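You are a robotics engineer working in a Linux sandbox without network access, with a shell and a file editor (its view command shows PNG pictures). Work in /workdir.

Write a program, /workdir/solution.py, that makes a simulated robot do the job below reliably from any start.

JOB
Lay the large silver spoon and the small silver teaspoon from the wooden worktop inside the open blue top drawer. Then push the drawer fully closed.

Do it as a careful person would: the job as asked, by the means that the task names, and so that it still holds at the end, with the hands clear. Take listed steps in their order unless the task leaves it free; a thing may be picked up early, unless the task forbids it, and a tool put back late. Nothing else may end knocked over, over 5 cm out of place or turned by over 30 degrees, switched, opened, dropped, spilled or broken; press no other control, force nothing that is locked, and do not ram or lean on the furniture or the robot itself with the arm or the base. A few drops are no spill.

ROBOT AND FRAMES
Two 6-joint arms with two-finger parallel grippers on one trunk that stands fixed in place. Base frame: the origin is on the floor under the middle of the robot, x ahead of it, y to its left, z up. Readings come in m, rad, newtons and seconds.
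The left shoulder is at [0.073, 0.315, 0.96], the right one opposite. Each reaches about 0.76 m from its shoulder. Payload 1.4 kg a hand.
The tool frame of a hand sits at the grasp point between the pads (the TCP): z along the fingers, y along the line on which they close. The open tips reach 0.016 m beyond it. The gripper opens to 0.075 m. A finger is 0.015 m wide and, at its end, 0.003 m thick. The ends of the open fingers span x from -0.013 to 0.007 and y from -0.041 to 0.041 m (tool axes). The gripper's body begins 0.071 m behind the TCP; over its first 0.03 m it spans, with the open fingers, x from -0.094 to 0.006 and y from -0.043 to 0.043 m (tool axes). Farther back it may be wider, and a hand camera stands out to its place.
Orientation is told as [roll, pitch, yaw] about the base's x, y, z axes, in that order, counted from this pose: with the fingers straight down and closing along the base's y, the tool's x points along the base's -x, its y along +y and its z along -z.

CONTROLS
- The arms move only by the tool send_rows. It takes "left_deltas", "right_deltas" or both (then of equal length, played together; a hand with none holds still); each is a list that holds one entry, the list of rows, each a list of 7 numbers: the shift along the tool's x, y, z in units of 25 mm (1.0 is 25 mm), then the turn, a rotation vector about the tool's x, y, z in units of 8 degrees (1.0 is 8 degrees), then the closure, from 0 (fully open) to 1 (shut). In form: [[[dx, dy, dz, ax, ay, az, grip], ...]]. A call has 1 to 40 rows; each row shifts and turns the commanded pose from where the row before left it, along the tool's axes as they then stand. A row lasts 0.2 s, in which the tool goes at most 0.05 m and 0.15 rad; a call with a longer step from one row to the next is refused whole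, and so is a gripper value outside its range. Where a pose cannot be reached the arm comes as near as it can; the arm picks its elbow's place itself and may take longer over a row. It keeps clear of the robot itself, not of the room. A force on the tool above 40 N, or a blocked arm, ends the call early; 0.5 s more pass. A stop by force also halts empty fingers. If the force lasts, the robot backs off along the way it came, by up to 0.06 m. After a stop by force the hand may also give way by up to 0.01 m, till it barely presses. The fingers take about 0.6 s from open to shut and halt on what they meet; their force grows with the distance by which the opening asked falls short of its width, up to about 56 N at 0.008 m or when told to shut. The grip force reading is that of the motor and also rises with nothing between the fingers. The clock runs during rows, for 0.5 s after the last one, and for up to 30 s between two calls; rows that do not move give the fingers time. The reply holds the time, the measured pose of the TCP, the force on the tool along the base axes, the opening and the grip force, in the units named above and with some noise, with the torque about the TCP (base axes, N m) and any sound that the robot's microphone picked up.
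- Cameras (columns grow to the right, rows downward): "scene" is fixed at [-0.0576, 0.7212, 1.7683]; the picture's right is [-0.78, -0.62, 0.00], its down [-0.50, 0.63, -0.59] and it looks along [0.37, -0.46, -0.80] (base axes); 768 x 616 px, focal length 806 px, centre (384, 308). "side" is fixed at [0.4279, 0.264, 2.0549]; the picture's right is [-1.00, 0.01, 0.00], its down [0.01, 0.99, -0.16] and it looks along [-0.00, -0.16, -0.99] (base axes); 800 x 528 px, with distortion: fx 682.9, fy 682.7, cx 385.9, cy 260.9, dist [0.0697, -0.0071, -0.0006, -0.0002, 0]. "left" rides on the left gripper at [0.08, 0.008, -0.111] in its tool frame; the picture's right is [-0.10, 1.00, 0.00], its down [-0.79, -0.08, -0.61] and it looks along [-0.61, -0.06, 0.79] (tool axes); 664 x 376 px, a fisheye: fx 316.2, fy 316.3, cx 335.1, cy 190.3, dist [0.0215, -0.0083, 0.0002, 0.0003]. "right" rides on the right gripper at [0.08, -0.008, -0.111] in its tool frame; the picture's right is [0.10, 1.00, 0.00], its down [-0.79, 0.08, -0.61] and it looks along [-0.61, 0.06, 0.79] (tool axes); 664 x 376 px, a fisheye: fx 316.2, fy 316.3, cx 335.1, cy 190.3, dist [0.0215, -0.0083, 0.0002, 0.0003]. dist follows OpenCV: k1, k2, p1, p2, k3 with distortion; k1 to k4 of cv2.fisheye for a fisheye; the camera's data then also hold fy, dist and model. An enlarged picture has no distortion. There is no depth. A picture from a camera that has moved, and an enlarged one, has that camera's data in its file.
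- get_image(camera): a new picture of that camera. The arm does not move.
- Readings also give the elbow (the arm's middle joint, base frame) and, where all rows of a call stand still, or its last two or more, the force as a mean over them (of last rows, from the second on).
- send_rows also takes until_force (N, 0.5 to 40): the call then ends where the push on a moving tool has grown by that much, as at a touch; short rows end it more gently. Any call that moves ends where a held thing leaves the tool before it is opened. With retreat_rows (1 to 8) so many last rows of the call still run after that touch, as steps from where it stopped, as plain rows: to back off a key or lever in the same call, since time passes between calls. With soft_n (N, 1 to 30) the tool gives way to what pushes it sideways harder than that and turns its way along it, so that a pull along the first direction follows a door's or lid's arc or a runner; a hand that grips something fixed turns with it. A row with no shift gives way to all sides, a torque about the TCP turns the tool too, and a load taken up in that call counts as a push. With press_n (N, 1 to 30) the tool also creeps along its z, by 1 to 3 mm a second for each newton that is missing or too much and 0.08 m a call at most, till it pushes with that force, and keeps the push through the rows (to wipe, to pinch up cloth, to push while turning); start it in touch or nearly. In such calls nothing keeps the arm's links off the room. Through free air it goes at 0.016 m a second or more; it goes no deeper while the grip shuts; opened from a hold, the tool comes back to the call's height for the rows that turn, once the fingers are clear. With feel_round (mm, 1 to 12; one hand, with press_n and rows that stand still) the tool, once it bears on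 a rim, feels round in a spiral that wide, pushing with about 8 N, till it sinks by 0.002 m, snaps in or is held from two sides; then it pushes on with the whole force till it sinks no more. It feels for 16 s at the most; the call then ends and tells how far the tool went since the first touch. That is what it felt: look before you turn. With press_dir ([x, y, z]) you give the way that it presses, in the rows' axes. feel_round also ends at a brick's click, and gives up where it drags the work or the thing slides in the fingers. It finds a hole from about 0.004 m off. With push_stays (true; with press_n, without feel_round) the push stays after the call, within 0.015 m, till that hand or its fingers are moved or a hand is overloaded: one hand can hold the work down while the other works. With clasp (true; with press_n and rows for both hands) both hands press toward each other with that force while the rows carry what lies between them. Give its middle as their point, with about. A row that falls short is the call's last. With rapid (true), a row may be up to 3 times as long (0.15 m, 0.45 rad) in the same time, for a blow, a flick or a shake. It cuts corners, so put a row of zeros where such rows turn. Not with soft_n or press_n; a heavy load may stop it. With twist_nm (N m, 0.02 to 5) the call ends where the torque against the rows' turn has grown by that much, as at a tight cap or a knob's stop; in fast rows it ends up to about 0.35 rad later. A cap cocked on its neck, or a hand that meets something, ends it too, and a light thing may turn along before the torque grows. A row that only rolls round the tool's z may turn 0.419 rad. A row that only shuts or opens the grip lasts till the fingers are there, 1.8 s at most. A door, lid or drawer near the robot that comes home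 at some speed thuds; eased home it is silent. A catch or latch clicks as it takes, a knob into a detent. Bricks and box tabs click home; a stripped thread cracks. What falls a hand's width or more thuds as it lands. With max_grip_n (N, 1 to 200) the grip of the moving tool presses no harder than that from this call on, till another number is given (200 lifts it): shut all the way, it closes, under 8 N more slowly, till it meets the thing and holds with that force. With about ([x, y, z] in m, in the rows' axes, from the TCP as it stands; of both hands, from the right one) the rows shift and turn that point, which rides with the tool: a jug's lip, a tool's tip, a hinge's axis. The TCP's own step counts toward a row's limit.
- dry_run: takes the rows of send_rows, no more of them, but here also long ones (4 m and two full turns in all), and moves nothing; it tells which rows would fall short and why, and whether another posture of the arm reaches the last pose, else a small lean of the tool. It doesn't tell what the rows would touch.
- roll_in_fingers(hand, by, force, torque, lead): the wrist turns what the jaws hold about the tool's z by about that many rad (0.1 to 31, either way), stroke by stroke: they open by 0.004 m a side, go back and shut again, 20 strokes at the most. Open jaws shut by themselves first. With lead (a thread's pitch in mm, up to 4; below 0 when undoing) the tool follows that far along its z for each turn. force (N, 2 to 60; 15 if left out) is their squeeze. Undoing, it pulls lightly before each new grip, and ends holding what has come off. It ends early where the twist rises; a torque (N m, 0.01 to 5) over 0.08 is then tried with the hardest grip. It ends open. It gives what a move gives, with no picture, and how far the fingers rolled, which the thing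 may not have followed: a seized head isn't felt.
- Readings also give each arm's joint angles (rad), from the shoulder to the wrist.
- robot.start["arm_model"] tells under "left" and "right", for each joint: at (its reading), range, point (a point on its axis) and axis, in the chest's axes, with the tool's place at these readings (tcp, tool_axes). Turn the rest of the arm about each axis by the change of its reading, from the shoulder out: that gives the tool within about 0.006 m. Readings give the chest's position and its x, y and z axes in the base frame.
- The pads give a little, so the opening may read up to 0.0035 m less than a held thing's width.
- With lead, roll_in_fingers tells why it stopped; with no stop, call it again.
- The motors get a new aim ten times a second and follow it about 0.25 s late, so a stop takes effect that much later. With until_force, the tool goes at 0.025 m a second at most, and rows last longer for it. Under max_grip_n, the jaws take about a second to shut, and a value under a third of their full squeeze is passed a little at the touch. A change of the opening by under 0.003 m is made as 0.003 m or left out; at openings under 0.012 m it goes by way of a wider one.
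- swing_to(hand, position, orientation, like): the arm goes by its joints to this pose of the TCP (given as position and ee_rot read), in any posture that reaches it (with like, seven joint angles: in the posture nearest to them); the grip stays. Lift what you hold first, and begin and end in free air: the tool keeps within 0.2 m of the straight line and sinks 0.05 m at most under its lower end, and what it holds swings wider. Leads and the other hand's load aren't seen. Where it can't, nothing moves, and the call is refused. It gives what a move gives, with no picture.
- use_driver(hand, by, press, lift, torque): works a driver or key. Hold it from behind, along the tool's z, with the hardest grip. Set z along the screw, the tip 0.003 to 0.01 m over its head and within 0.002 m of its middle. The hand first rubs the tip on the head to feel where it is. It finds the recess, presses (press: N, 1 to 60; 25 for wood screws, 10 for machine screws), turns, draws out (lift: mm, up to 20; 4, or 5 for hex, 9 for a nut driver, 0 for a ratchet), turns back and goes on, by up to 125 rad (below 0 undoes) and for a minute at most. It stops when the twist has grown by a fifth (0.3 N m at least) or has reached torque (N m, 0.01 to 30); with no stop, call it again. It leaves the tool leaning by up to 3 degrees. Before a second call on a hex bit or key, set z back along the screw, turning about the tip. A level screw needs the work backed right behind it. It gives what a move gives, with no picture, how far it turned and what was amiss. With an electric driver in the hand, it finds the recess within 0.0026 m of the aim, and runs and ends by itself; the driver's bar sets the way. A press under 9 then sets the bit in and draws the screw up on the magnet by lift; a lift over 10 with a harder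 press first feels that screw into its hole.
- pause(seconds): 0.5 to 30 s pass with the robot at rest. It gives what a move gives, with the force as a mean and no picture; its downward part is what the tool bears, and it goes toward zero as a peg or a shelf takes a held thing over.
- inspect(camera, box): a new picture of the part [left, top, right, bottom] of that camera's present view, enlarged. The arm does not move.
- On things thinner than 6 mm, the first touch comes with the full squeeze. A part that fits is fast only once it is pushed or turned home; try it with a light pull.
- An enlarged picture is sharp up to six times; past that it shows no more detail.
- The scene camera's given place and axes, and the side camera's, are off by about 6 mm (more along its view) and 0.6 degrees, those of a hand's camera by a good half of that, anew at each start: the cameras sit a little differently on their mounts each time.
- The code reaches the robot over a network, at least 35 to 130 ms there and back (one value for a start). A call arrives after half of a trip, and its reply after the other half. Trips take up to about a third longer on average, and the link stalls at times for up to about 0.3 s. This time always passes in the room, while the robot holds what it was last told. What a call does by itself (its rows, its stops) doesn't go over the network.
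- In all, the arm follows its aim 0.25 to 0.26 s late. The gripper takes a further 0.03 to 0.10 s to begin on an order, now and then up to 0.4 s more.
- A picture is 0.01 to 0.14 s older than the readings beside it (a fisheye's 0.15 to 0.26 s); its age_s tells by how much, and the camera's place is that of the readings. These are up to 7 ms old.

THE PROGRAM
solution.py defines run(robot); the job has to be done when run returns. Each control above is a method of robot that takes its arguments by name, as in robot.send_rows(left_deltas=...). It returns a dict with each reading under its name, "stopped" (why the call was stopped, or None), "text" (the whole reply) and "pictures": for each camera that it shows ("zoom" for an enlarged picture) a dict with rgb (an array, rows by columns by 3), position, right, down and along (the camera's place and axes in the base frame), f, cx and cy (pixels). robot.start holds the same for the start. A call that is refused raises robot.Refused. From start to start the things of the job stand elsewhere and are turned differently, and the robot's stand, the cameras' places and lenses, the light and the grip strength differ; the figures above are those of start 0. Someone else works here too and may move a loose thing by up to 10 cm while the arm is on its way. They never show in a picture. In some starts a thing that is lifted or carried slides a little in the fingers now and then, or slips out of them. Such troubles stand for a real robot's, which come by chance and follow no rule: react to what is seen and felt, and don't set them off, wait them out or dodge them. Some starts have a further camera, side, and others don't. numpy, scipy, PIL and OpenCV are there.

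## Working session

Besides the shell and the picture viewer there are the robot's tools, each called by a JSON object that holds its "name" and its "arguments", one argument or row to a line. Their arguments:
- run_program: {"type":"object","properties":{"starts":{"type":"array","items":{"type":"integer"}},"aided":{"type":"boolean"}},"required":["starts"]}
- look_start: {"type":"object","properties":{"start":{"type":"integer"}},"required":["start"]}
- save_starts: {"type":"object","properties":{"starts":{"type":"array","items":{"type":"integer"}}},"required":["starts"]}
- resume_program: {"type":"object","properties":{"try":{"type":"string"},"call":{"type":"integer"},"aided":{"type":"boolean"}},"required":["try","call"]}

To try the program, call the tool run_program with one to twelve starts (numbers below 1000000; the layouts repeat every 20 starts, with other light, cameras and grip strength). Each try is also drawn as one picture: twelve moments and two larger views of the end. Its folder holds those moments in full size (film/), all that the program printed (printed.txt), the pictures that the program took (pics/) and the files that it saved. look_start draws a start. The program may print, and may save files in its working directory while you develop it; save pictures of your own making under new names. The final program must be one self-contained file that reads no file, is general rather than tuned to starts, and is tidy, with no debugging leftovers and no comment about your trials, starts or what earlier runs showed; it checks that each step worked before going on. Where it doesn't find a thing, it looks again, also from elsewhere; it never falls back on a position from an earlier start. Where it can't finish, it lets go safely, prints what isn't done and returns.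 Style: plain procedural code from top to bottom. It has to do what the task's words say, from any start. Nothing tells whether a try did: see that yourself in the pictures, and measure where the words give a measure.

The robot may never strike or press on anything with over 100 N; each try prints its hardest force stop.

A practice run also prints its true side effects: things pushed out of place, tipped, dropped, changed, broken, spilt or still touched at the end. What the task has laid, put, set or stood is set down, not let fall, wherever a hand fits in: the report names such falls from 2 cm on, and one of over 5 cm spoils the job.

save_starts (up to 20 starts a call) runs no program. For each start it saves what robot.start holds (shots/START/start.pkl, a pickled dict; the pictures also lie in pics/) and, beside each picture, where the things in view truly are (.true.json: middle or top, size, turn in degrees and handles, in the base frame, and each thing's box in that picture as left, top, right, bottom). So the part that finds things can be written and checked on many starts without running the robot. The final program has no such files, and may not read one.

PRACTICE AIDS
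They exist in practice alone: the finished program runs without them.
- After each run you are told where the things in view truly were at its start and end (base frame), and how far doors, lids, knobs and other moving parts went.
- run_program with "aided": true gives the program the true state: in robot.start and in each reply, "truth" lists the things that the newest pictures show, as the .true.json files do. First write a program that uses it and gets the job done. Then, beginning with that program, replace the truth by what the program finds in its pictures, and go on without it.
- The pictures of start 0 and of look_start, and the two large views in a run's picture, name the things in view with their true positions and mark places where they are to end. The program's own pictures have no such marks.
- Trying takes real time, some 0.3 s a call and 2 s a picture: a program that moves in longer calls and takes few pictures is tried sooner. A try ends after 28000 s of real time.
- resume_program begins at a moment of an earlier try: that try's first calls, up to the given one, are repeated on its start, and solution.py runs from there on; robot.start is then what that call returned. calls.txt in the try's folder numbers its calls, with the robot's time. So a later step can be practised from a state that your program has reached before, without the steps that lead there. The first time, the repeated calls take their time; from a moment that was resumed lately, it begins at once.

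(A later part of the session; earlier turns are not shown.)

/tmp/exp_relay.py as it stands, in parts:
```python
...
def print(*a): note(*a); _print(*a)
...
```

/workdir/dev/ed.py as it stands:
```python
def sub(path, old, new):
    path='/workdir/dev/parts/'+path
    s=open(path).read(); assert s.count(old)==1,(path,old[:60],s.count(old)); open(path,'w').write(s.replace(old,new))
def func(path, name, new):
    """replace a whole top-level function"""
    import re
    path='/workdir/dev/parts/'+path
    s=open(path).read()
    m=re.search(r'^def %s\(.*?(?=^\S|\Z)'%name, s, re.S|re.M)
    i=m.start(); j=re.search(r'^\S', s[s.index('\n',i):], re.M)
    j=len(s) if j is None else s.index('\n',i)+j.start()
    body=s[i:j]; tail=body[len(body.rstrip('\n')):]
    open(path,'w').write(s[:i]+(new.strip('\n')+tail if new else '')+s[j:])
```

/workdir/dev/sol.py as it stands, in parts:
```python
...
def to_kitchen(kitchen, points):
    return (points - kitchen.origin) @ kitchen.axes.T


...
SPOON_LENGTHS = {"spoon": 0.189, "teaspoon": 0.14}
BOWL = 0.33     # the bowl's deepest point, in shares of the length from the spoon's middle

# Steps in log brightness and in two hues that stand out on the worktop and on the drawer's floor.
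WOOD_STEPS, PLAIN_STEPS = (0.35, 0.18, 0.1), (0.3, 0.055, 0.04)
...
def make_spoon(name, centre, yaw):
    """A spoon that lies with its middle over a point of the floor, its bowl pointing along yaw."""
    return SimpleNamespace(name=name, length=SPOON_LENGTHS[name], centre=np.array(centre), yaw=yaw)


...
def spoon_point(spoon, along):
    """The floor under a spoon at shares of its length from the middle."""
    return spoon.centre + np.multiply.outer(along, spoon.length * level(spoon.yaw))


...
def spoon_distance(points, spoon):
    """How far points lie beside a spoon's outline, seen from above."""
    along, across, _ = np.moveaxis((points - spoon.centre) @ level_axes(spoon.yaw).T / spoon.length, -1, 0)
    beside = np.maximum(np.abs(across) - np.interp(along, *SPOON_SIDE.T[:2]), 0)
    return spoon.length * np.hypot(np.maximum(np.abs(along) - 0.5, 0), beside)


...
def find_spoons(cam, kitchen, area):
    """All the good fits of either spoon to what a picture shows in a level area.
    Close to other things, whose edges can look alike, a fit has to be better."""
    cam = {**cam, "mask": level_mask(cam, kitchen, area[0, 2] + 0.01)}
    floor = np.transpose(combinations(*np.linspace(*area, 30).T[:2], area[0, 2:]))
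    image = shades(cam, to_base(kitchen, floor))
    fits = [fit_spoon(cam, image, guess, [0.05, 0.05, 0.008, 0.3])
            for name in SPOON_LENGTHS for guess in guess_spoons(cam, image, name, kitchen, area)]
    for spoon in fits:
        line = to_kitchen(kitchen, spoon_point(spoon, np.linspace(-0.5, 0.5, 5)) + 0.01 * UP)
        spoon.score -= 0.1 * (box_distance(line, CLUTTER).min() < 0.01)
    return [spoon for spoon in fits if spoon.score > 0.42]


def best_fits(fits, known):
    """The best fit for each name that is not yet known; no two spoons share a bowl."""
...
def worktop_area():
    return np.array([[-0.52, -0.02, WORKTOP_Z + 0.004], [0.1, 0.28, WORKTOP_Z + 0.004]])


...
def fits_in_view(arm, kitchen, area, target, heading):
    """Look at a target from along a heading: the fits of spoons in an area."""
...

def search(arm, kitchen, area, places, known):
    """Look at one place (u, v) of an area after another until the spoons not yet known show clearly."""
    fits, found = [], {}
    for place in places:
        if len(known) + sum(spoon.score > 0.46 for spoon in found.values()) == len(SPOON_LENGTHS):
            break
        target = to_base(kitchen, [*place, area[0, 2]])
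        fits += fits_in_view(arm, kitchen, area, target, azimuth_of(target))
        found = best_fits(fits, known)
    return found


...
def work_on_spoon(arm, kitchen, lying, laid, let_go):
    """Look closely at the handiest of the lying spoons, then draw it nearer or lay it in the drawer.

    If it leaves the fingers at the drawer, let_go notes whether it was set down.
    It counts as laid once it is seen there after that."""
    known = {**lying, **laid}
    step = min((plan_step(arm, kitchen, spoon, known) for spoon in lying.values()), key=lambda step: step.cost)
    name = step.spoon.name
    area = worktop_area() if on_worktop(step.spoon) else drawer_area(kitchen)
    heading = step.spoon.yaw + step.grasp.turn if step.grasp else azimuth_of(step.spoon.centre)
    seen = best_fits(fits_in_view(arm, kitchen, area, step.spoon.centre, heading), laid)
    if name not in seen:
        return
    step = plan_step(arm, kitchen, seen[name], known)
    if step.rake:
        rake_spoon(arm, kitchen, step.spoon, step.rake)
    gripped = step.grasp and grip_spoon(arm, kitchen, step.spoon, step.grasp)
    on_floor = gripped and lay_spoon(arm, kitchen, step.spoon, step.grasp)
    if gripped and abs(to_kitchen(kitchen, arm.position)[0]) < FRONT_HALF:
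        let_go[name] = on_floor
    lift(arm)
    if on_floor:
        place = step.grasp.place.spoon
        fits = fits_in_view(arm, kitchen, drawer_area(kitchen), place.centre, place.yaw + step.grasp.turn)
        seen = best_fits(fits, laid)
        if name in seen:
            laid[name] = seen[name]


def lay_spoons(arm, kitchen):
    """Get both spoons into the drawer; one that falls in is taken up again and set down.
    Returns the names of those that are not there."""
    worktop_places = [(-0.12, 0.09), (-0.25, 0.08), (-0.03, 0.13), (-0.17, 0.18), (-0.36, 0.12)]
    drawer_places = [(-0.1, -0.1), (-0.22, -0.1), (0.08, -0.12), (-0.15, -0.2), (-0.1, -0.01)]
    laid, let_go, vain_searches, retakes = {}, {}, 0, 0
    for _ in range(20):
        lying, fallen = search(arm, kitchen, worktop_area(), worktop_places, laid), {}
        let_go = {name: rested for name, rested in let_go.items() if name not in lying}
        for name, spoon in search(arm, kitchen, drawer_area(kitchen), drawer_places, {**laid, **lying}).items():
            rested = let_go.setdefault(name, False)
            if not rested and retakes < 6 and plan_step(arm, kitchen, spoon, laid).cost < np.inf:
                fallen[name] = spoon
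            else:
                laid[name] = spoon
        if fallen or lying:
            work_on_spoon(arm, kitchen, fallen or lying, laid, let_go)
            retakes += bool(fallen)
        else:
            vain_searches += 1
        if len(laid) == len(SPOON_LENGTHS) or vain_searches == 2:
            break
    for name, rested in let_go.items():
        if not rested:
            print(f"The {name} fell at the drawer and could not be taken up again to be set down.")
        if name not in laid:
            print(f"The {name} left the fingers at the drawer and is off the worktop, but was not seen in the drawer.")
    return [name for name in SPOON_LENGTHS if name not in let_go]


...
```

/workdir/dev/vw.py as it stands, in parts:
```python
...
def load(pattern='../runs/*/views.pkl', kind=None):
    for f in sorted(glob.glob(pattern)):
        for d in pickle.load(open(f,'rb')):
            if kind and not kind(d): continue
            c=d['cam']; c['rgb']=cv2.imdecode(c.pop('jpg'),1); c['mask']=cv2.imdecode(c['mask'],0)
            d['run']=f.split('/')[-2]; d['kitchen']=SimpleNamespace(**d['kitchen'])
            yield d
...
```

```bash
cd /workdir/dev; while [ ! -f /tmp/find.done ] && [ $SECONDS -lt 560 ]; do sleep 10; done; cat /tmp/find.log; ls /tmp/find*; cat > /tmp/r.py <<'E'
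import pickle,sys; sys.path.insert(0,'/workdir/dev'); from sol import *
R=pickle.load(open('/tmp/find0.pkl','rb'))+pickle.load(open('/tmp/find1.pkl','rb'))
for top in (True,False):
    T=[];F=[];W=[]
    for d in R:
        if d['top']!=top: continue
        tr={n:make_spoon(n,c,np.radians(y)) for n,(c,y) in d['truth'].items() if (c[2]>0.85)==top}
        for s in best_fits(d['fits'],{}).values():
            t=tr.get(s.name); k=np.round(to_kitchen(d['K'],s.centre)[:2]*1000)
            if t and np.linalg.norm((s.centre-t.centre)[:2])<0.03 and np.cos(s.yaw-t.yaw)>0.95: T.append(s.score)
            elif any(np.linalg.norm((spoon_point(s,BOWL)-spoon_point(t,BOWL))[:2])<0.025 for t in tr.values()): W.append(s.score)
            else: F.append((round(s.score,2),d['run'][:3]+d['run'][-3:],d['n'],s.name[:3],k.tolist()))
    print('top' if top else 'drawer',len(T),'true hist',np.histogram(T,[0.2,0.3,0.34,0.38,0.42,0.46,0.5,1])[0],'wrong name/way',np.histogram(W,[0.2,0.3,0.34,0.38,0.42,0.46,0.5,1])[0],'false',np.histogram([f[0] for f in F],[0.2,0.3,0.34,0.38,0.42,0.46,0.5,1])[0])
    for f in sorted(F)[::-1][:8]: print('   ',f)
E
python3 /tmp/r.py
```

```text
/tmp/find.logTraceback (most recent call last):
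  File "/tmp/r.py", line 2, in <module>
    R=pickle.load(open('/tmp/find0.pkl','rb'))+pickle.load(open('/tmp/find1.pkl','rb'))
                  ~~~~^^^^^^^^^^^^^^^^^^^^^^^
FileNotFoundError: [Errno 2] No such file or directory: '/tmp/find0.pkl'
```

```bash
cd /workdir/dev; ps aux | grep t_find2 | head -3 | cut -c1-150; while [ ! -f /tmp/find.done ] && [ $SECONDS -lt 560 ]; do sleep 10; done; cat /tmp/find.log; ls /tmp/find*; [ -f /tmp/find.done ] && python3 /tmp/r.py
```

```text
agent     6848  0.0  0.1   5260  4228 ?        S    18:22   0:00 sh -c python3 t_find2.py 0 & python3 t_find2.py 1; wait; echo done > /tmp/find.done
/tmp/find.log
```

```bash
cd /workdir/dev; for i in $(seq 56); do [ -f /tmp/find.done ] && break; sleep 10; done; cat /tmp/find.log; ls /tmp/find*; [ -f /tmp/find.done ] && python3 /tmp/r.py
```

```text
/tmp/find.log
```

```bash
cd /workdir/dev; ps aux | grep "t_fi" | grep -v grep | cut -c1-110; for i in $(seq 50); do [ -f /tmp/find.done ] && break; sleep 10; done; cat /tmp/find.log; ls /tmp/find*; [ -f /tmp/find.done ] && python3 /tmp/r.py
```

```text
agent     6848  0.0  0.1   5260  4228 ?        S    18:22   0:00 sh -c python3 t_find2.py 0 & python3 t_find2.
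/tmp/find.done
/tmp/find.log
/tmp/find0.pkl
/tmp/find1.pkl
top 419 true hist [  0   1   1   9  42  31 335] wrong name/way [1 3 2 5 2 1 2] false [224  68  31   5   0   0   0]
    (np.float64(0.4), '018220', 34, 'tea', [-150.0, 60.0])
    (np.float64(0.39), '015201', 35, 'tea', [-154.0, 84.0])
    (np.float64(0.38), '020233', 160, 'tea', [0.0, 246.0])
    (np.float64(0.38), '014217', 126, 'tea', [7.0, -20.0])
    (np.float64(0.38), '014216', 182, 'tea', [-451.0, 259.0])
    (np.float64(0.37), '020233', 168, 'tea', [5.0, 242.0])
    (np.float64(0.37), '014217', 25, 'tea', [11.0, -18.0])
    (np.float64(0.37), '014216', 272, 'tea', [-453.0, 228.0])
drawer 118 true hist [  2   0   2   3   2   6 103] wrong name/way [0 0 1 0 1 0 0] false [17  6  0  0  0  0  0]
    (np.float64(0.33), '020251', 111, 'spo', [88.0, -142.0])
    (np.float64(0.33), '018234', 66, 'tea', [112.0, -180.0])
    (np.float64(0.32), '018230', 174, 'tea', [-88.0, -87.0])
    (np.float64(0.32), '018206', 95, 'tea', [-74.0, -184.0])
    (np.float64(0.31), '018229', 35, 'tea', [78.0, -79.0])
    (np.float64(0.3), '014213', 41, 'tea', [-9.0, -85.0])
    (np.float64(0.28), '018251', 45, 'tea', [-115.0, 7.0])
    (np.float64(0.27), '018234', 36, 'spo', [162.0, -180.0])
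```

```bash
cd /workdir/dev; python3 - <<'E'
from ed import *
sub('40_spoon.py','''# Steps in log brightness''','''# Scores of a fit to a picture: beyond doubt, good enough, and worth a closer look if nothing else shows.
CLEAR, GOOD, FAINT = 0.46, 0.42, 0.35

# Steps in log brightness''')
sub('40_spoon.py','''    return [spoon for spoon in fits if spoon.score > 0.42]''','''    return fits''')
sub('40_spoon.py','''    """All the good fits of either spoon to what a picture shows in a level area.
    Close to other things, whose edges can look alike, a fit has to be better."""''','''    """Fits of either spoon to what a picture shows in a level area.
    They score less close to other things, whose edges can look alike."""''')
func('40_spoon.py','best_fits','''
def best_fits(fits, known, least=GOOD):
    """The best fit for each name that is not yet known; no two spoons share a bowl."""
    found = dict(known)
    for spoon in sorted(fits, key=lambda spoon: -spoon.score):
        apart = all(spoon_distance(spoon_point(spoon, BOWL), other) > 0.005 for other in found.values())
        if spoon.score > least and apart:
            found.setdefault(spoon.name, spoon)
    return {name: spoon for name, spoon in found.items() if name not in known}
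''')
sub('60_job.py','def search(arm, kitchen, area, places, known):','def search(arm, kitchen, area, places, known, least=GOOD):')
sub('60_job.py','spoon.score > 0.46 for','spoon.score > CLEAR for')
sub('60_job.py','        found = best_fits(fits, known)\n','        found = best_fits(fits, known, least)\n')
sub('60_job.py','''    seen = best_fits(fits_in_view(arm, kitchen, area, step.spoon.centre, heading), laid)
''','''    fits = fits_in_view(arm, kitchen, area, step.spoon.centre, heading)
    seen = best_fits(fits, laid, GOOD if step.spoon.score > CLEAR else FAINT)
''')
sub('60_job.py','''        lying, fallen = search(arm, kitchen, worktop_area(), worktop_places, laid), {}
''','''        least = FAINT if vain_searches and len(let_go) < len(SPOON_LENGTHS) else GOOD
        lying, fallen = search(arm, kitchen, worktop_area(), worktop_places, laid, least), {}
''')
E
sh build.sh; python3 -m pyflakes sol.py 2>/dev/null; python3 -c "import sol"
```

```text
(no output)
```

{"name": "run_program", "arguments": {
  "starts": [233,249,250,271,252,253,255,256,257,259,263,269],
  "aided": true
}}

```text
start 233: the program ran to its end; ended at 208 s after 108 calls; force stops 0; side effects: none; picture: runs/021_start233/film.png
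truly, at the start (base frame, m): spoon middle [0.636, 0.313, 0.919], turned -50.0 degrees; teaspoon middle [0.667, 0.368, 0.917], turned 138.0 degrees; top shake counter drawer middle [0.593, 0.121, 0.778], slid to 0.32 (shut 0.0, open 0.475); gym towel middle [0.543, -0.324, 1.132], its own corners [[0.639, -0.222, 1.019], [0.444, -0.405, 1.032], [0.455, -0.423, 1.026], [0.645, -0.238, 1.037]], 12% lying open; whey tablet middle [0.74, 0.384, 0.922], turned -175.0 degrees; whey tablet middle [0.73, 0.423, 0.922], turned 135.0 degrees; whey tablet dish middle [0.746, 0.407, 0.917], turned 135.0 degrees; whey tablet middle [0.768, 0.413, 0.922], turned -125.0 degrees; shaker cup middle [0.622, 0.622, 0.985], turned 135.0 degrees; shaker cup middle [0.707, 0.566, 0.985], turned 135.0 degrees; shaker lid middle [0.622, 0.622, 1.077], turned 135.0 degrees
truly, at the end (base frame, m): spoon middle [0.816, 0.344, 0.768], turned -45.0 degrees; teaspoon middle [0.733, 0.342, 0.767], turned 134.0 degrees; top shake counter drawer middle [0.819, 0.347, 0.778], slid to 0.0 (shut 0.0, open 0.475); gym towel middle [0.543, -0.324, 1.132], its own corners [[0.639, -0.222, 1.019], [0.444, -0.405, 1.032], [0.455, -0.423, 1.026], [0.645, -0.238, 1.037]], 12% lying open
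truly, parts that move: top shake counter drawer slides from 0 (shut) to 475 (open) mm: 320 at the start, 0 to 320 on the way, 0 at the end; shake mixer power switch slides from 0 (shut) to 16 (open) mm: 0 at the start, 0 to 0 on the way, 0 at the end; shake mixer cup holder turns from 0 (shut) to 360 (open) degrees: -0 at the start, -0 to -0 on the way, -0 at the end; second shake counter drawer slides from 0 (shut) to 475 (open) mm: 0 at the start, 0 to 0 on the way, 0 at the end; third shake counter drawer slides from 0 (shut) to 475 (open) mm: 0 at the start, 0 to 0 on the way, 0 at the end
Done: both spoons lie in the drawer and it is shut.
grip+ set_+ rake grip+ set_+ push+ calls 108 t 207.6

start 249: the program ran to its end; ended at 245 s after 119 calls; force stops 0; side effects: none; picture: runs/021_start249/film.png
truly, at the start (base frame, m): spoon middle [0.677, 0.118, 0.919], turned -33.0 degrees; top shake counter drawer inside top [0.71, 0.027, 0.76], turned -45.0 degrees; teaspoon middle [0.735, 0.165, 0.917], turned 138.0 degrees; top shake counter drawer middle [0.663, -0.02, 0.778], slid to 0.32 (shut 0.0, open 0.475); gym towel middle [0.614, -0.465, 1.132], its own corners [[0.709, -0.363, 1.019], [0.515, -0.546, 1.032], [0.526, -0.564, 1.026], [0.716, -0.38, 1.037]], 12% lying open; shaker cup middle [0.693, 0.481, 0.985], turned 135.0 degrees
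truly, at the end (base frame, m): spoon middle [0.9, 0.193, 0.768], turned -46.0 degrees; teaspoon middle [0.817, 0.197, 0.768], turned 135.0 degrees; top shake counter drawer middle [0.89, 0.206, 0.778], slid to -0.0 (shut 0.0, open 0.475); gym towel middle [0.614, -0.465, 1.132], its own corners [[0.709, -0.363, 1.019], [0.515, -0.546, 1.032], [0.526, -0.564, 1.026], [0.716, -0.38, 1.037]], 12% lying open
truly, parts that move: top shake counter drawer slides from 0 (shut) to 475 (open) mm: 320 at the start, 0 to 320.1 on the way, -0 at the end; shake mixer power switch slides from 0 (shut) to 16 (open) mm: 0 at the start, 0 to 0 on the way, 0 at the end; shake mixer cup holder turns from 0 (shut) to 360 (open) degrees: -0 at the start, -0 to -0 on the way, -0 at the end; second shake counter drawer slides from 0 (shut) to 475 (open) mm: 0 at the start, 0 to 0 on the way, 0 at the end; third shake counter drawer slides from 0 (shut) to 475 (open) mm: 0 at the start, 0 to 0 on the way, 0 at the end
Done: both spoons lie in the drawer and it is shut.
grip+ set_+ rake grip+ set_- grip+ set_+ push+ calls 119 t 244.6

start 250: the program ran to its end; ended at 291 s after 146 calls; force stops 0; side effects: none; picture: runs/021_start250/film.png
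truly, at the start (base frame, m): spoon middle [0.669, 0.328, 0.919], turned -52.0 degrees; top shake counter drawer inside top [0.64, 0.168, 0.76], turned -45.0 degrees; teaspoon middle [0.53, 0.326, 0.917], turned -68.0 degrees; top shake counter drawer middle [0.593, 0.121, 0.778], slid to 0.32 (shut 0.0, open 0.475); gym towel middle [0.543, -0.324, 1.132], its own corners [[0.639, -0.222, 1.019], [0.444, -0.405, 1.032], [0.455, -0.423, 1.026], [0.645, -0.238, 1.037]], 12% lying open; whey tablet middle [0.74, 0.384, 0.922], turned -175.0 degrees; whey tablet middle [0.73, 0.423, 0.922], turned 135.0 degrees; whey tablet dish middle [0.746, 0.407, 0.917], turned 135.0 degrees; whey tablet middle [0.768, 0.413, 0.922], turned -125.0 degrees; shaker cup middle [0.622, 0.622, 0.985], turned 135.0 degrees; shaker cup middle [0.707, 0.566, 0.985], turned 135.0 degrees; shaker lid middle [0.622, 0.622, 1.077], turned 135.0 degrees; shaker lid middle [0.707, 0.566, 1.077], turned 135.0 degrees
truly, at the end (base frame, m): spoon middle [0.721, 0.331, 0.769], turned 163.0 degrees; teaspoon middle [0.804, 0.347, 0.767], turned -45.0 degrees; top shake counter drawer middle [0.819, 0.347, 0.778], slid to 0.0 (shut 0.0, open 0.475); gym towel middle [0.543, -0.324, 1.132], its own corners [[0.639, -0.222, 1.019], [0.444, -0.405, 1.032], [0.455, -0.423, 1.026], [0.645, -0.238, 1.037]], 12% lying open
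truly, parts that move: top shake counter drawer slides from 0 (shut) to 475 (open) mm: 320 at the start, 0 to 320.2 on the way, 0 at the end; shake mixer power switch slides from 0 (shut) to 16 (open) mm: 0 at the start, 0 to 0 on the way, 0 at the end; third shake counter drawer slides from 0 (shut) to 475 (open) mm: 0 at the start, 0 to 0 on the way, 0 at the end; shake mixer cup holder turns from 0 (shut) to 360 (open) degrees: -0 at the start, -0 to -0 on the way, -0 at the end; second shake counter drawer slides from 0 (shut) to 475 (open) mm: 0 at the start, 0 to 0 on the way, 0 at the end
Done: both spoons lie in the drawer and it is shut.
grip+ set_+ rake rake rake grip- grip+ set_+ push+ calls 146 t 291.3

start 271: the program ran to its end; ended at 223 s after 106 calls; force stops 0; side effects: none; picture: runs/021_start271/film.png
truly, at the start (base frame, m): spoon middle [0.665, 0.199, 0.919], turned -42.0 degrees; top shake counter drawer inside top [0.71, -0.044, 0.76], turned -45.0 degrees; teaspoon middle [0.623, 0.065, 0.917], turned 135.0 degrees; top shake counter drawer middle [0.663, -0.091, 0.778], slid to 0.32 (shut 0.0, open 0.475); gym towel middle [0.614, -0.536, 1.132], its own corners [[0.709, -0.434, 1.019], [0.515, -0.617, 1.032], [0.526, -0.635, 1.026], [0.716, -0.45, 1.037]], 12% lying open; shaker cup middle [0.693, 0.41, 0.985], turned 135.0 degrees
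truly, at the end (base frame, m): spoon middle [0.912, 0.11, 0.768], turned -46.0 degrees; teaspoon middle [0.768, 0.167, 0.767], turned 84.0 degrees; top shake counter drawer middle [0.89, 0.135, 0.778], slid to -0.0 (shut 0.0, open 0.475); gym towel middle [0.614, -0.536, 1.132], its own corners [[0.709, -0.434, 1.019], [0.515, -0.617, 1.032], [0.526, -0.635, 1.026], [0.716, -0.45, 1.037]], 12% lying open
truly, parts that move: top shake counter drawer slides from 0 (shut) to 475 (open) mm: 320 at the start, -0 to 320.1 on the way, -0 at the end; shake mixer power switch slides from 0 (shut) to 16 (open) mm: 0 at the start, 0 to 0 on the way, 0 at the end; shake mixer cup holder turns from 0 (shut) to 360 (open) degrees: -0 at the start, -0 to -0 on the way, -0 at the end; second shake counter drawer slides from 0 (shut) to 475 (open) mm: 0 at the start, 0 to 0 on the way, 0 at the end; third shake counter drawer slides from 0 (shut) to 475 (open) mm: 0 at the start, 0 to 0 on the way, 0 at the end
Done: both spoons lie in the drawer and it is shut.
grip- grip+ set_+ rake grip+ set_+ push+ calls 106 t 223.2

start 252: the program ran to its end; ended at 232 s after 109 calls; force stops 0; side effects: none; picture: runs/021_start252/film.png
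truly, at the start (base frame, m): spoon middle [0.729, 0.078, 0.919], turned 144.0 degrees; top shake counter drawer inside top [0.675, -0.009, 0.76], turned -45.0 degrees; teaspoon middle [0.588, 0.1, 0.917], turned 135.0 degrees; top shake counter drawer middle [0.628, -0.056, 0.778], slid to 0.32 (shut 0.0, open 0.475); gym towel middle [0.578, -0.5, 1.132], its own corners [[0.674, -0.398, 1.019], [0.48, -0.582, 1.032], [0.49, -0.6, 1.026], [0.68, -0.415, 1.037]], 12% lying open; shaker cup middle [0.658, 0.445, 0.985], turned 135.0 degrees; shaker lid middle [0.658, 0.445, 1.077], turned 135.0 degrees
truly, at the end (base frame, m): spoon middle [0.768, 0.2, 0.769], turned 116.0 degrees; teaspoon middle [0.821, 0.206, 0.767], turned 135.0 degrees; top shake counter drawer middle [0.854, 0.171, 0.778], slid to -0.0 (shut 0.0, open 0.475); gym towel middle [0.578, -0.5, 1.132], its own corners [[0.674, -0.398, 1.019], [0.48, -0.582, 1.032], [0.49, -0.6, 1.026], [0.68, -0.415, 1.037]], 12% lying open
truly, parts that move: top shake counter drawer slides from 0 (shut) to 475 (open) mm: 320 at the start, 0 to 320 on the way, -0 at the end; shake mixer power switch slides from 0 (shut) to 16 (open) mm: 0 at the start, 0 to 0 on the way, 0 at the end; second shake counter drawer slides from 0 (shut) to 475 (open) mm: 0 at the start, 0 to 0 on the way, 0 at the end; third shake counter drawer slides from 0 (shut) to 475 (open) mm: 0 at the start, 0 to 0 on the way, 0 at the end; shake mixer cup holder turns from 0 (shut) to 360 (open) degrees: -0 at the start, -0 to -0 on the way, -0 at the end
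Done: both spoons lie in the drawer and it is shut.
grip+ set_+ rake rake grip+ set_+ push+ calls 109 t 231.8

start 253: the program ran to its end; ended at 238 s after 115 calls; force stops 0; side effects: none; picture: runs/021_start253/film.png
truly, at the start (base frame, m): spoon middle [0.636, 0.313, 0.919], turned -50.0 degrees; top shake counter drawer inside top [0.64, 0.168, 0.76], turned -45.0 degrees; teaspoon middle [0.667, 0.368, 0.917], turned 138.0 degrees; top shake counter drawer middle [0.593, 0.121, 0.778], slid to 0.32 (shut 0.0, open 0.475); gym towel middle [0.543, -0.324, 1.132], its own corners [[0.639, -0.222, 1.019], [0.444, -0.405, 1.032], [0.455, -0.423, 1.026], [0.645, -0.238, 1.037]], 12% lying open; whey tablet middle [0.74, 0.384, 0.922], turned -175.0 degrees; whey tablet middle [0.73, 0.423, 0.922], turned 135.0 degrees; whey tablet dish middle [0.746, 0.407, 0.917], turned 135.0 degrees; whey tablet middle [0.768, 0.413, 0.922], turned -125.0 degrees; shaker cup middle [0.622, 0.622, 0.985], turned 135.0 degrees; shaker cup middle [0.707, 0.566, 0.985], turned 135.0 degrees; shaker lid middle [0.622, 0.622, 1.077], turned 135.0 degrees; shaker lid middle [0.707, 0.566, 1.077], turned 135.0 degrees
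truly, at the end (base frame, m): spoon middle [0.812, 0.329, 0.768], turned -57.0 degrees; teaspoon middle [0.728, 0.342, 0.767], turned 126.0 degrees; top shake counter drawer middle [0.819, 0.347, 0.778], slid to 0.0 (shut 0.0, open 0.475); gym towel middle [0.543, -0.324, 1.132], its own corners [[0.639, -0.222, 1.019], [0.444, -0.405, 1.032], [0.455, -0.423, 1.026], [0.645, -0.238, 1.037]], 12% lying open
truly, parts that move: top shake counter drawer slides from 0 (shut) to 475 (open) mm: 320 at the start, 0 to 320 on the way, 0 at the end; shake mixer power switch slides from 0 (shut) to 16 (open) mm: 0 at the start, 0 to 0 on the way, 0 at the end; second shake counter drawer slides from 0 (shut) to 475 (open) mm: 0 at the start, 0 to 0 on the way, 0 at the end; third shake counter drawer slides from 0 (shut) to 475 (open) mm: 0 at the start, 0 to 0 on the way, 0 at the end; shake mixer cup holder turns from 0 (shut) to 360 (open) degrees: -0 at the start, -0 to -0 on the way, -0 at the end
Done: both spoons lie in the drawer and it is shut.
grip- grip+ set_+ rake grip+ set_+ push+ calls 115 t 237.6

start 255: the program ran to its end; ended at 255 s after 132 calls; force stops 0; side effects: none; picture: runs/021_start255/film.png
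truly, at the start (base frame, m): spoon middle [0.65, 0.194, 0.919], turned -45.0 degrees; top shake counter drawer inside top [0.71, 0.027, 0.76], turned -45.0 degrees; teaspoon middle [0.623, 0.136, 0.917], turned 135.0 degrees; top shake counter drawer middle [0.663, -0.02, 0.778], slid to 0.32 (shut 0.0, open 0.475); gym towel middle [0.614, -0.465, 1.132], its own corners [[0.709, -0.363, 1.019], [0.515, -0.546, 1.032], [0.526, -0.564, 1.026], [0.716, -0.38, 1.037]], 12% lying open; shaker cup middle [0.693, 0.481, 0.985], turned 135.0 degrees
truly, at the end (base frame, m): spoon middle [0.873, 0.175, 0.768], turned -48.0 degrees; teaspoon middle [0.775, 0.229, 0.767], turned 90.0 degrees; top shake counter drawer middle [0.89, 0.206, 0.778], slid to -0.0 (shut 0.0, open 0.475); gym towel middle [0.614, -0.465, 1.132], its own corners [[0.709, -0.363, 1.019], [0.515, -0.546, 1.032], [0.526, -0.564, 1.026], [0.716, -0.38, 1.037]], 12% lying open
truly, parts that move: top shake counter drawer slides from 0 (shut) to 475 (open) mm: 320 at the start, 0 to 320.1 on the way, -0 at the end; shake mixer power switch slides from 0 (shut) to 16 (open) mm: 0 at the start, 0 to 0 on the way, 0 at the end; second shake counter drawer slides from 0 (shut) to 475 (open) mm: 0 at the start, 0 to 0 on the way, 0 at the end; third shake counter drawer slides from 0 (shut) to 475 (open) mm: 0 at the start, 0 to 0 on the way, 0 at the end
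Done: both spoons lie in the drawer and it is shut.
grip+ set_+ grip+ set_- set_+ rake grip+ set_+ push+ calls 132 t 254.8

start 256: the program ran to its end; ended at 244 s after 116 calls; force stops 0; side effects: none; picture: runs/021_start256/film.png
truly, at the start (base frame, m): spoon middle [0.632, 0.187, 0.919], turned 121.0 degrees; top shake counter drawer inside top [0.64, 0.027, 0.76], turned -45.0 degrees; teaspoon middle [0.476, 0.262, 0.917], turned 60.0 degrees; top shake counter drawer middle [0.593, -0.02, 0.778], slid to 0.32 (shut 0.0, open 0.475); gym towel middle [0.543, -0.465, 1.132], its own corners [[0.639, -0.363, 1.019], [0.444, -0.546, 1.032], [0.455, -0.564, 1.026], [0.645, -0.38, 1.037]], 12% lying open; shaker cup middle [0.622, 0.481, 0.985], turned 135.0 degrees; whey tablet middle [0.73, 0.281, 0.922], turned 135.0 degrees; shaker lid middle [0.622, 0.481, 1.077], turned 135.0 degrees; whey tablet middle [0.74, 0.243, 0.922], turned -175.0 degrees
truly, at the end (base frame, m): spoon middle [0.7, 0.21, 0.769], turned 124.0 degrees; teaspoon middle [0.766, 0.204, 0.767], turned -45.0 degrees; top shake counter drawer middle [0.819, 0.206, 0.778], slid to -0.0 (shut 0.0, open 0.475); gym towel middle [0.543, -0.465, 1.132], its own corners [[0.639, -0.363, 1.019], [0.444, -0.546, 1.032], [0.455, -0.564, 1.026], [0.645, -0.38, 1.037]], 12% lying open
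truly, parts that move: top shake counter drawer slides from 0 (shut) to 475 (open) mm: 320 at the start, 0 to 320 on the way, -0 at the end; shake mixer power switch slides from 0 (shut) to 16 (open) mm: 0 at the start, 0 to 0 on the way, 0 at the end; second shake counter drawer slides from 0 (shut) to 475 (open) mm: 0 at the start, 0 to 0 on the way, 0 at the end; third shake counter drawer slides from 0 (shut) to 475 (open) mm: 0 at the start, 0 to 0 on the way, 0 at the end
Done: both spoons lie in the drawer and it is shut.
grip+ set_+ rake grip+ set_- grip+ set_+ push+ calls 116 t 244.3

start 257: the program ran to its end; ended at 345 s after 175 calls; force stops 0; side effects: none; picture: runs/021_start257/film.png
truly, at the start (base frame, m): spoon middle [0.764, 0.124, 0.919], turned -36.0 degrees; top shake counter drawer inside top [0.71, 0.027, 0.76], turned -45.0 degrees; teaspoon middle [0.636, 0.189, 0.917], turned -126.0 degrees; top shake counter drawer middle [0.663, -0.02, 0.778], slid to 0.32 (shut 0.0, open 0.475); gym towel middle [0.614, -0.465, 1.132], its own corners [[0.709, -0.363, 1.019], [0.515, -0.546, 1.032], [0.526, -0.564, 1.026], [0.716, -0.38, 1.037]], 12% lying open; shaker cup middle [0.693, 0.481, 0.985], turned 135.0 degrees
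truly, at the end (base frame, m): spoon middle [0.864, 0.161, 0.768], turned -26.0 degrees; teaspoon middle [0.786, 0.261, 0.767], turned 173.0 degrees; top shake counter drawer middle [0.89, 0.206, 0.778], slid to -0.0 (shut 0.0, open 0.475); gym towel middle [0.614, -0.465, 1.132], its own corners [[0.709, -0.363, 1.019], [0.515, -0.546, 1.032], [0.526, -0.564, 1.026], [0.716, -0.38, 1.037]], 12% lying open
truly, parts that move: top shake counter drawer slides from 0 (shut) to 475 (open) mm: 320 at the start, 0 to 320 on the way, -0 at the end; shake mixer power switch slides from 0 (shut) to 16 (open) mm: 0 at the start, 0 to 0 on the way, 0 at the end; second shake counter drawer slides from 0 (shut) to 475 (open) mm: 0 at the start, 0 to 0 on the way, 0 at the end; tap lever turns from 0 (shut) to 40 (open) degrees: 0 at the start, 0 to 0 on the way, 0 at the end
Done: both spoons lie in the drawer and it is shut.
rake grip+ set_- grip- grip+ set_+ rake grip+ set_- grip+ set_+ push+ calls 175 t 345.4

start 259: the program ran to its end; ended at 235 s after 114 calls; force stops 0; side effects: none; picture: runs/021_start259/film.png
truly, at the start (base frame, m): spoon middle [0.622, 0.089, 0.919], turned 143.0 degrees; top shake counter drawer inside top [0.64, 0.027, 0.76], turned -45.0 degrees; teaspoon middle [0.607, 0.234, 0.917], turned 138.0 degrees; top shake counter drawer middle [0.593, -0.02, 0.778], slid to 0.32 (shut 0.0, open 0.475); gym towel middle [0.543, -0.465, 1.132], its own corners [[0.639, -0.363, 1.019], [0.444, -0.546, 1.032], [0.455, -0.564, 1.026], [0.645, -0.38, 1.037]], 12% lying open; shaker cup middle [0.622, 0.481, 0.985], turned 135.0 degrees; whey tablet middle [0.73, 0.281, 0.922], turned 135.0 degrees; shaker lid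 middle [0.622, 0.481, 1.077], turned 135.0 degrees; whey tablet middle [0.74, 0.243, 0.922], turned -175.0 degrees; whey tablet dish middle [0.746, 0.265, 0.917], turned 135.0 degrees
truly, at the end (base frame, m): spoon middle [0.781, 0.241, 0.769], turned 135.0 degrees; teaspoon middle [0.744, 0.203, 0.767], turned 116.0 degrees; top shake counter drawer middle [0.819, 0.206, 0.778], slid to -0.0 (shut 0.0, open 0.475); gym towel middle [0.543, -0.465, 1.132], its own corners [[0.639, -0.363, 1.019], [0.444, -0.546, 1.032], [0.455, -0.564, 1.026], [0.645, -0.38, 1.037]], 12% lying open
truly, parts that move: top shake counter drawer slides from 0 (shut) to 475 (open) mm: 320 at the start, 0 to 320 on the way, -0 at the end; shake mixer power switch slides from 0 (shut) to 16 (open) mm: 0 at the start, 0 to 0 on the way, 0 at the end; shake mixer cup holder turns from 0 (shut) to 360 (open) degrees: -0 at the start, -0 to -0 on the way, -0 at the end; second shake counter drawer slides from 0 (shut) to 475 (open) mm: 0 at the start, 0 to 0 on the way, 0 at the end; third shake counter drawer slides from 0 (shut) to 475 (open) mm: 0 at the start, 0 to 0 on the way, 0 at the end
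Done: both spoons lie in the drawer and it is shut.
grip- grip+ set_+ rake grip+ set_+ push+ calls 114 t 235.3

start 263: the program ran to its end; ended at 175 s after 80 calls; force stops 0; side effects: none; picture: runs/021_start263/film.png
truly, at the start (base frame, m): spoon middle [0.634, 0.229, 0.919], turned 146.0 degrees; top shake counter drawer inside top [0.64, 0.027, 0.76], turned -45.0 degrees; teaspoon middle [0.648, 0.104, 0.917], turned -47.0 degrees; top shake counter drawer middle [0.593, -0.02, 0.778], slid to 0.32 (shut 0.0, open 0.475); gym towel middle [0.543, -0.465, 1.132], its own corners [[0.639, -0.363, 1.019], [0.444, -0.546, 1.032], [0.455, -0.564, 1.026], [0.645, -0.38, 1.037]], 12% lying open; shaker cup middle [0.622, 0.481, 0.985], turned 135.0 degrees; whey tablet middle [0.73, 0.281, 0.922], turned 135.0 degrees; shaker lid middle [0.622, 0.481, 1.077], turned 135.0 degrees; whey tablet middle [0.74, 0.243, 0.922], turned -175.0 degrees; whey tablet dish middle [0.746, 0.265, 0.917], turned 135.0 degrees
truly, at the end (base frame, m): spoon middle [0.745, 0.209, 0.769], turned 136.0 degrees; teaspoon middle [0.83, 0.197, 0.767], turned -46.0 degrees; top shake counter drawer middle [0.819, 0.206, 0.778], slid to -0.0 (shut 0.0, open 0.475); gym towel middle [0.543, -0.465, 1.132], its own corners [[0.639, -0.363, 1.019], [0.444, -0.546, 1.032], [0.455, -0.564, 1.026], [0.645, -0.38, 1.037]], 12% lying open
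truly, parts that move: top shake counter drawer slides from 0 (shut) to 475 (open) mm: 320 at the start, 0 to 320 on the way, -0 at the end; shake mixer power switch slides from 0 (shut) to 16 (open) mm: 0 at the start, 0 to 0 on the way, 0 at the end; third shake counter drawer slides from 0 (shut) to 475 (open) mm: 0 at the start, 0 to 0 on the way, 0 at the end; shake mixer cup holder turns from 0 (shut) to 360 (open) degrees: -0 at the start, -0 to -0 on the way, -0 at the end; second shake counter drawer slides from 0 (shut) to 475 (open) mm: 0 at the start, 0 to 0 on the way, 0 at the end
Done: both spoons lie in the drawer and it is shut.
grip+ set_+ grip+ set_+ push+ calls 80 t 174.7

start 269: the program ran to its end; ended at 206 s after 96 calls; force stops 0; side effects: none; picture: runs/021_start269/film.png
truly, at the start (base frame, m): spoon middle [0.677, 0.118, 0.919], turned -33.0 degrees; top shake counter drawer inside top [0.71, 0.027, 0.76], turned -45.0 degrees; teaspoon middle [0.735, 0.165, 0.917], turned 138.0 degrees; top shake counter drawer middle [0.663, -0.02, 0.778], slid to 0.32 (shut 0.0, open 0.475); gym towel middle [0.614, -0.465, 1.132], its own corners [[0.709, -0.363, 1.019], [0.515, -0.546, 1.032], [0.526, -0.564, 1.026], [0.716, -0.38, 1.037]], 12% lying open; shaker cup middle [0.693, 0.481, 0.985], turned 135.0 degrees
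truly, at the end (base frame, m): spoon middle [0.898, 0.197, 0.768], turned -46.0 degrees; teaspoon middle [0.805, 0.229, 0.767], turned 115.0 degrees; top shake counter drawer middle [0.89, 0.206, 0.778], slid to -0.0 (shut 0.0, open 0.475); gym towel middle [0.614, -0.465, 1.132], its own corners [[0.709, -0.363, 1.019], [0.515, -0.546, 1.032], [0.526, -0.564, 1.026], [0.716, -0.38, 1.037]], 12% lying open
truly, parts that move: top shake counter drawer slides from 0 (shut) to 475 (open) mm: 320 at the start, -0 to 320 on the way, -0 at the end; shake mixer power switch slides from 0 (shut) to 16 (open) mm: 0 at the start, 0 to 0 on the way, 0 at the end; third shake counter drawer slides from 0 (shut) to 475 (open) mm: 0 at the start, 0 to 0 on the way, 0 at the end; shake mixer cup holder turns from 0 (shut) to 360 (open) degrees: -0 at the start, -0 to -0 on the way, -0 at the end; second shake counter drawer slides from 0 (shut) to 475 (open) mm: 0 at the start, 0 to 0 on the way, 0 at the end
Done: both spoons lie in the drawer and it is shut.
grip+ set_+ rake grip+ set_+ push+ calls 96 t 206.1
```

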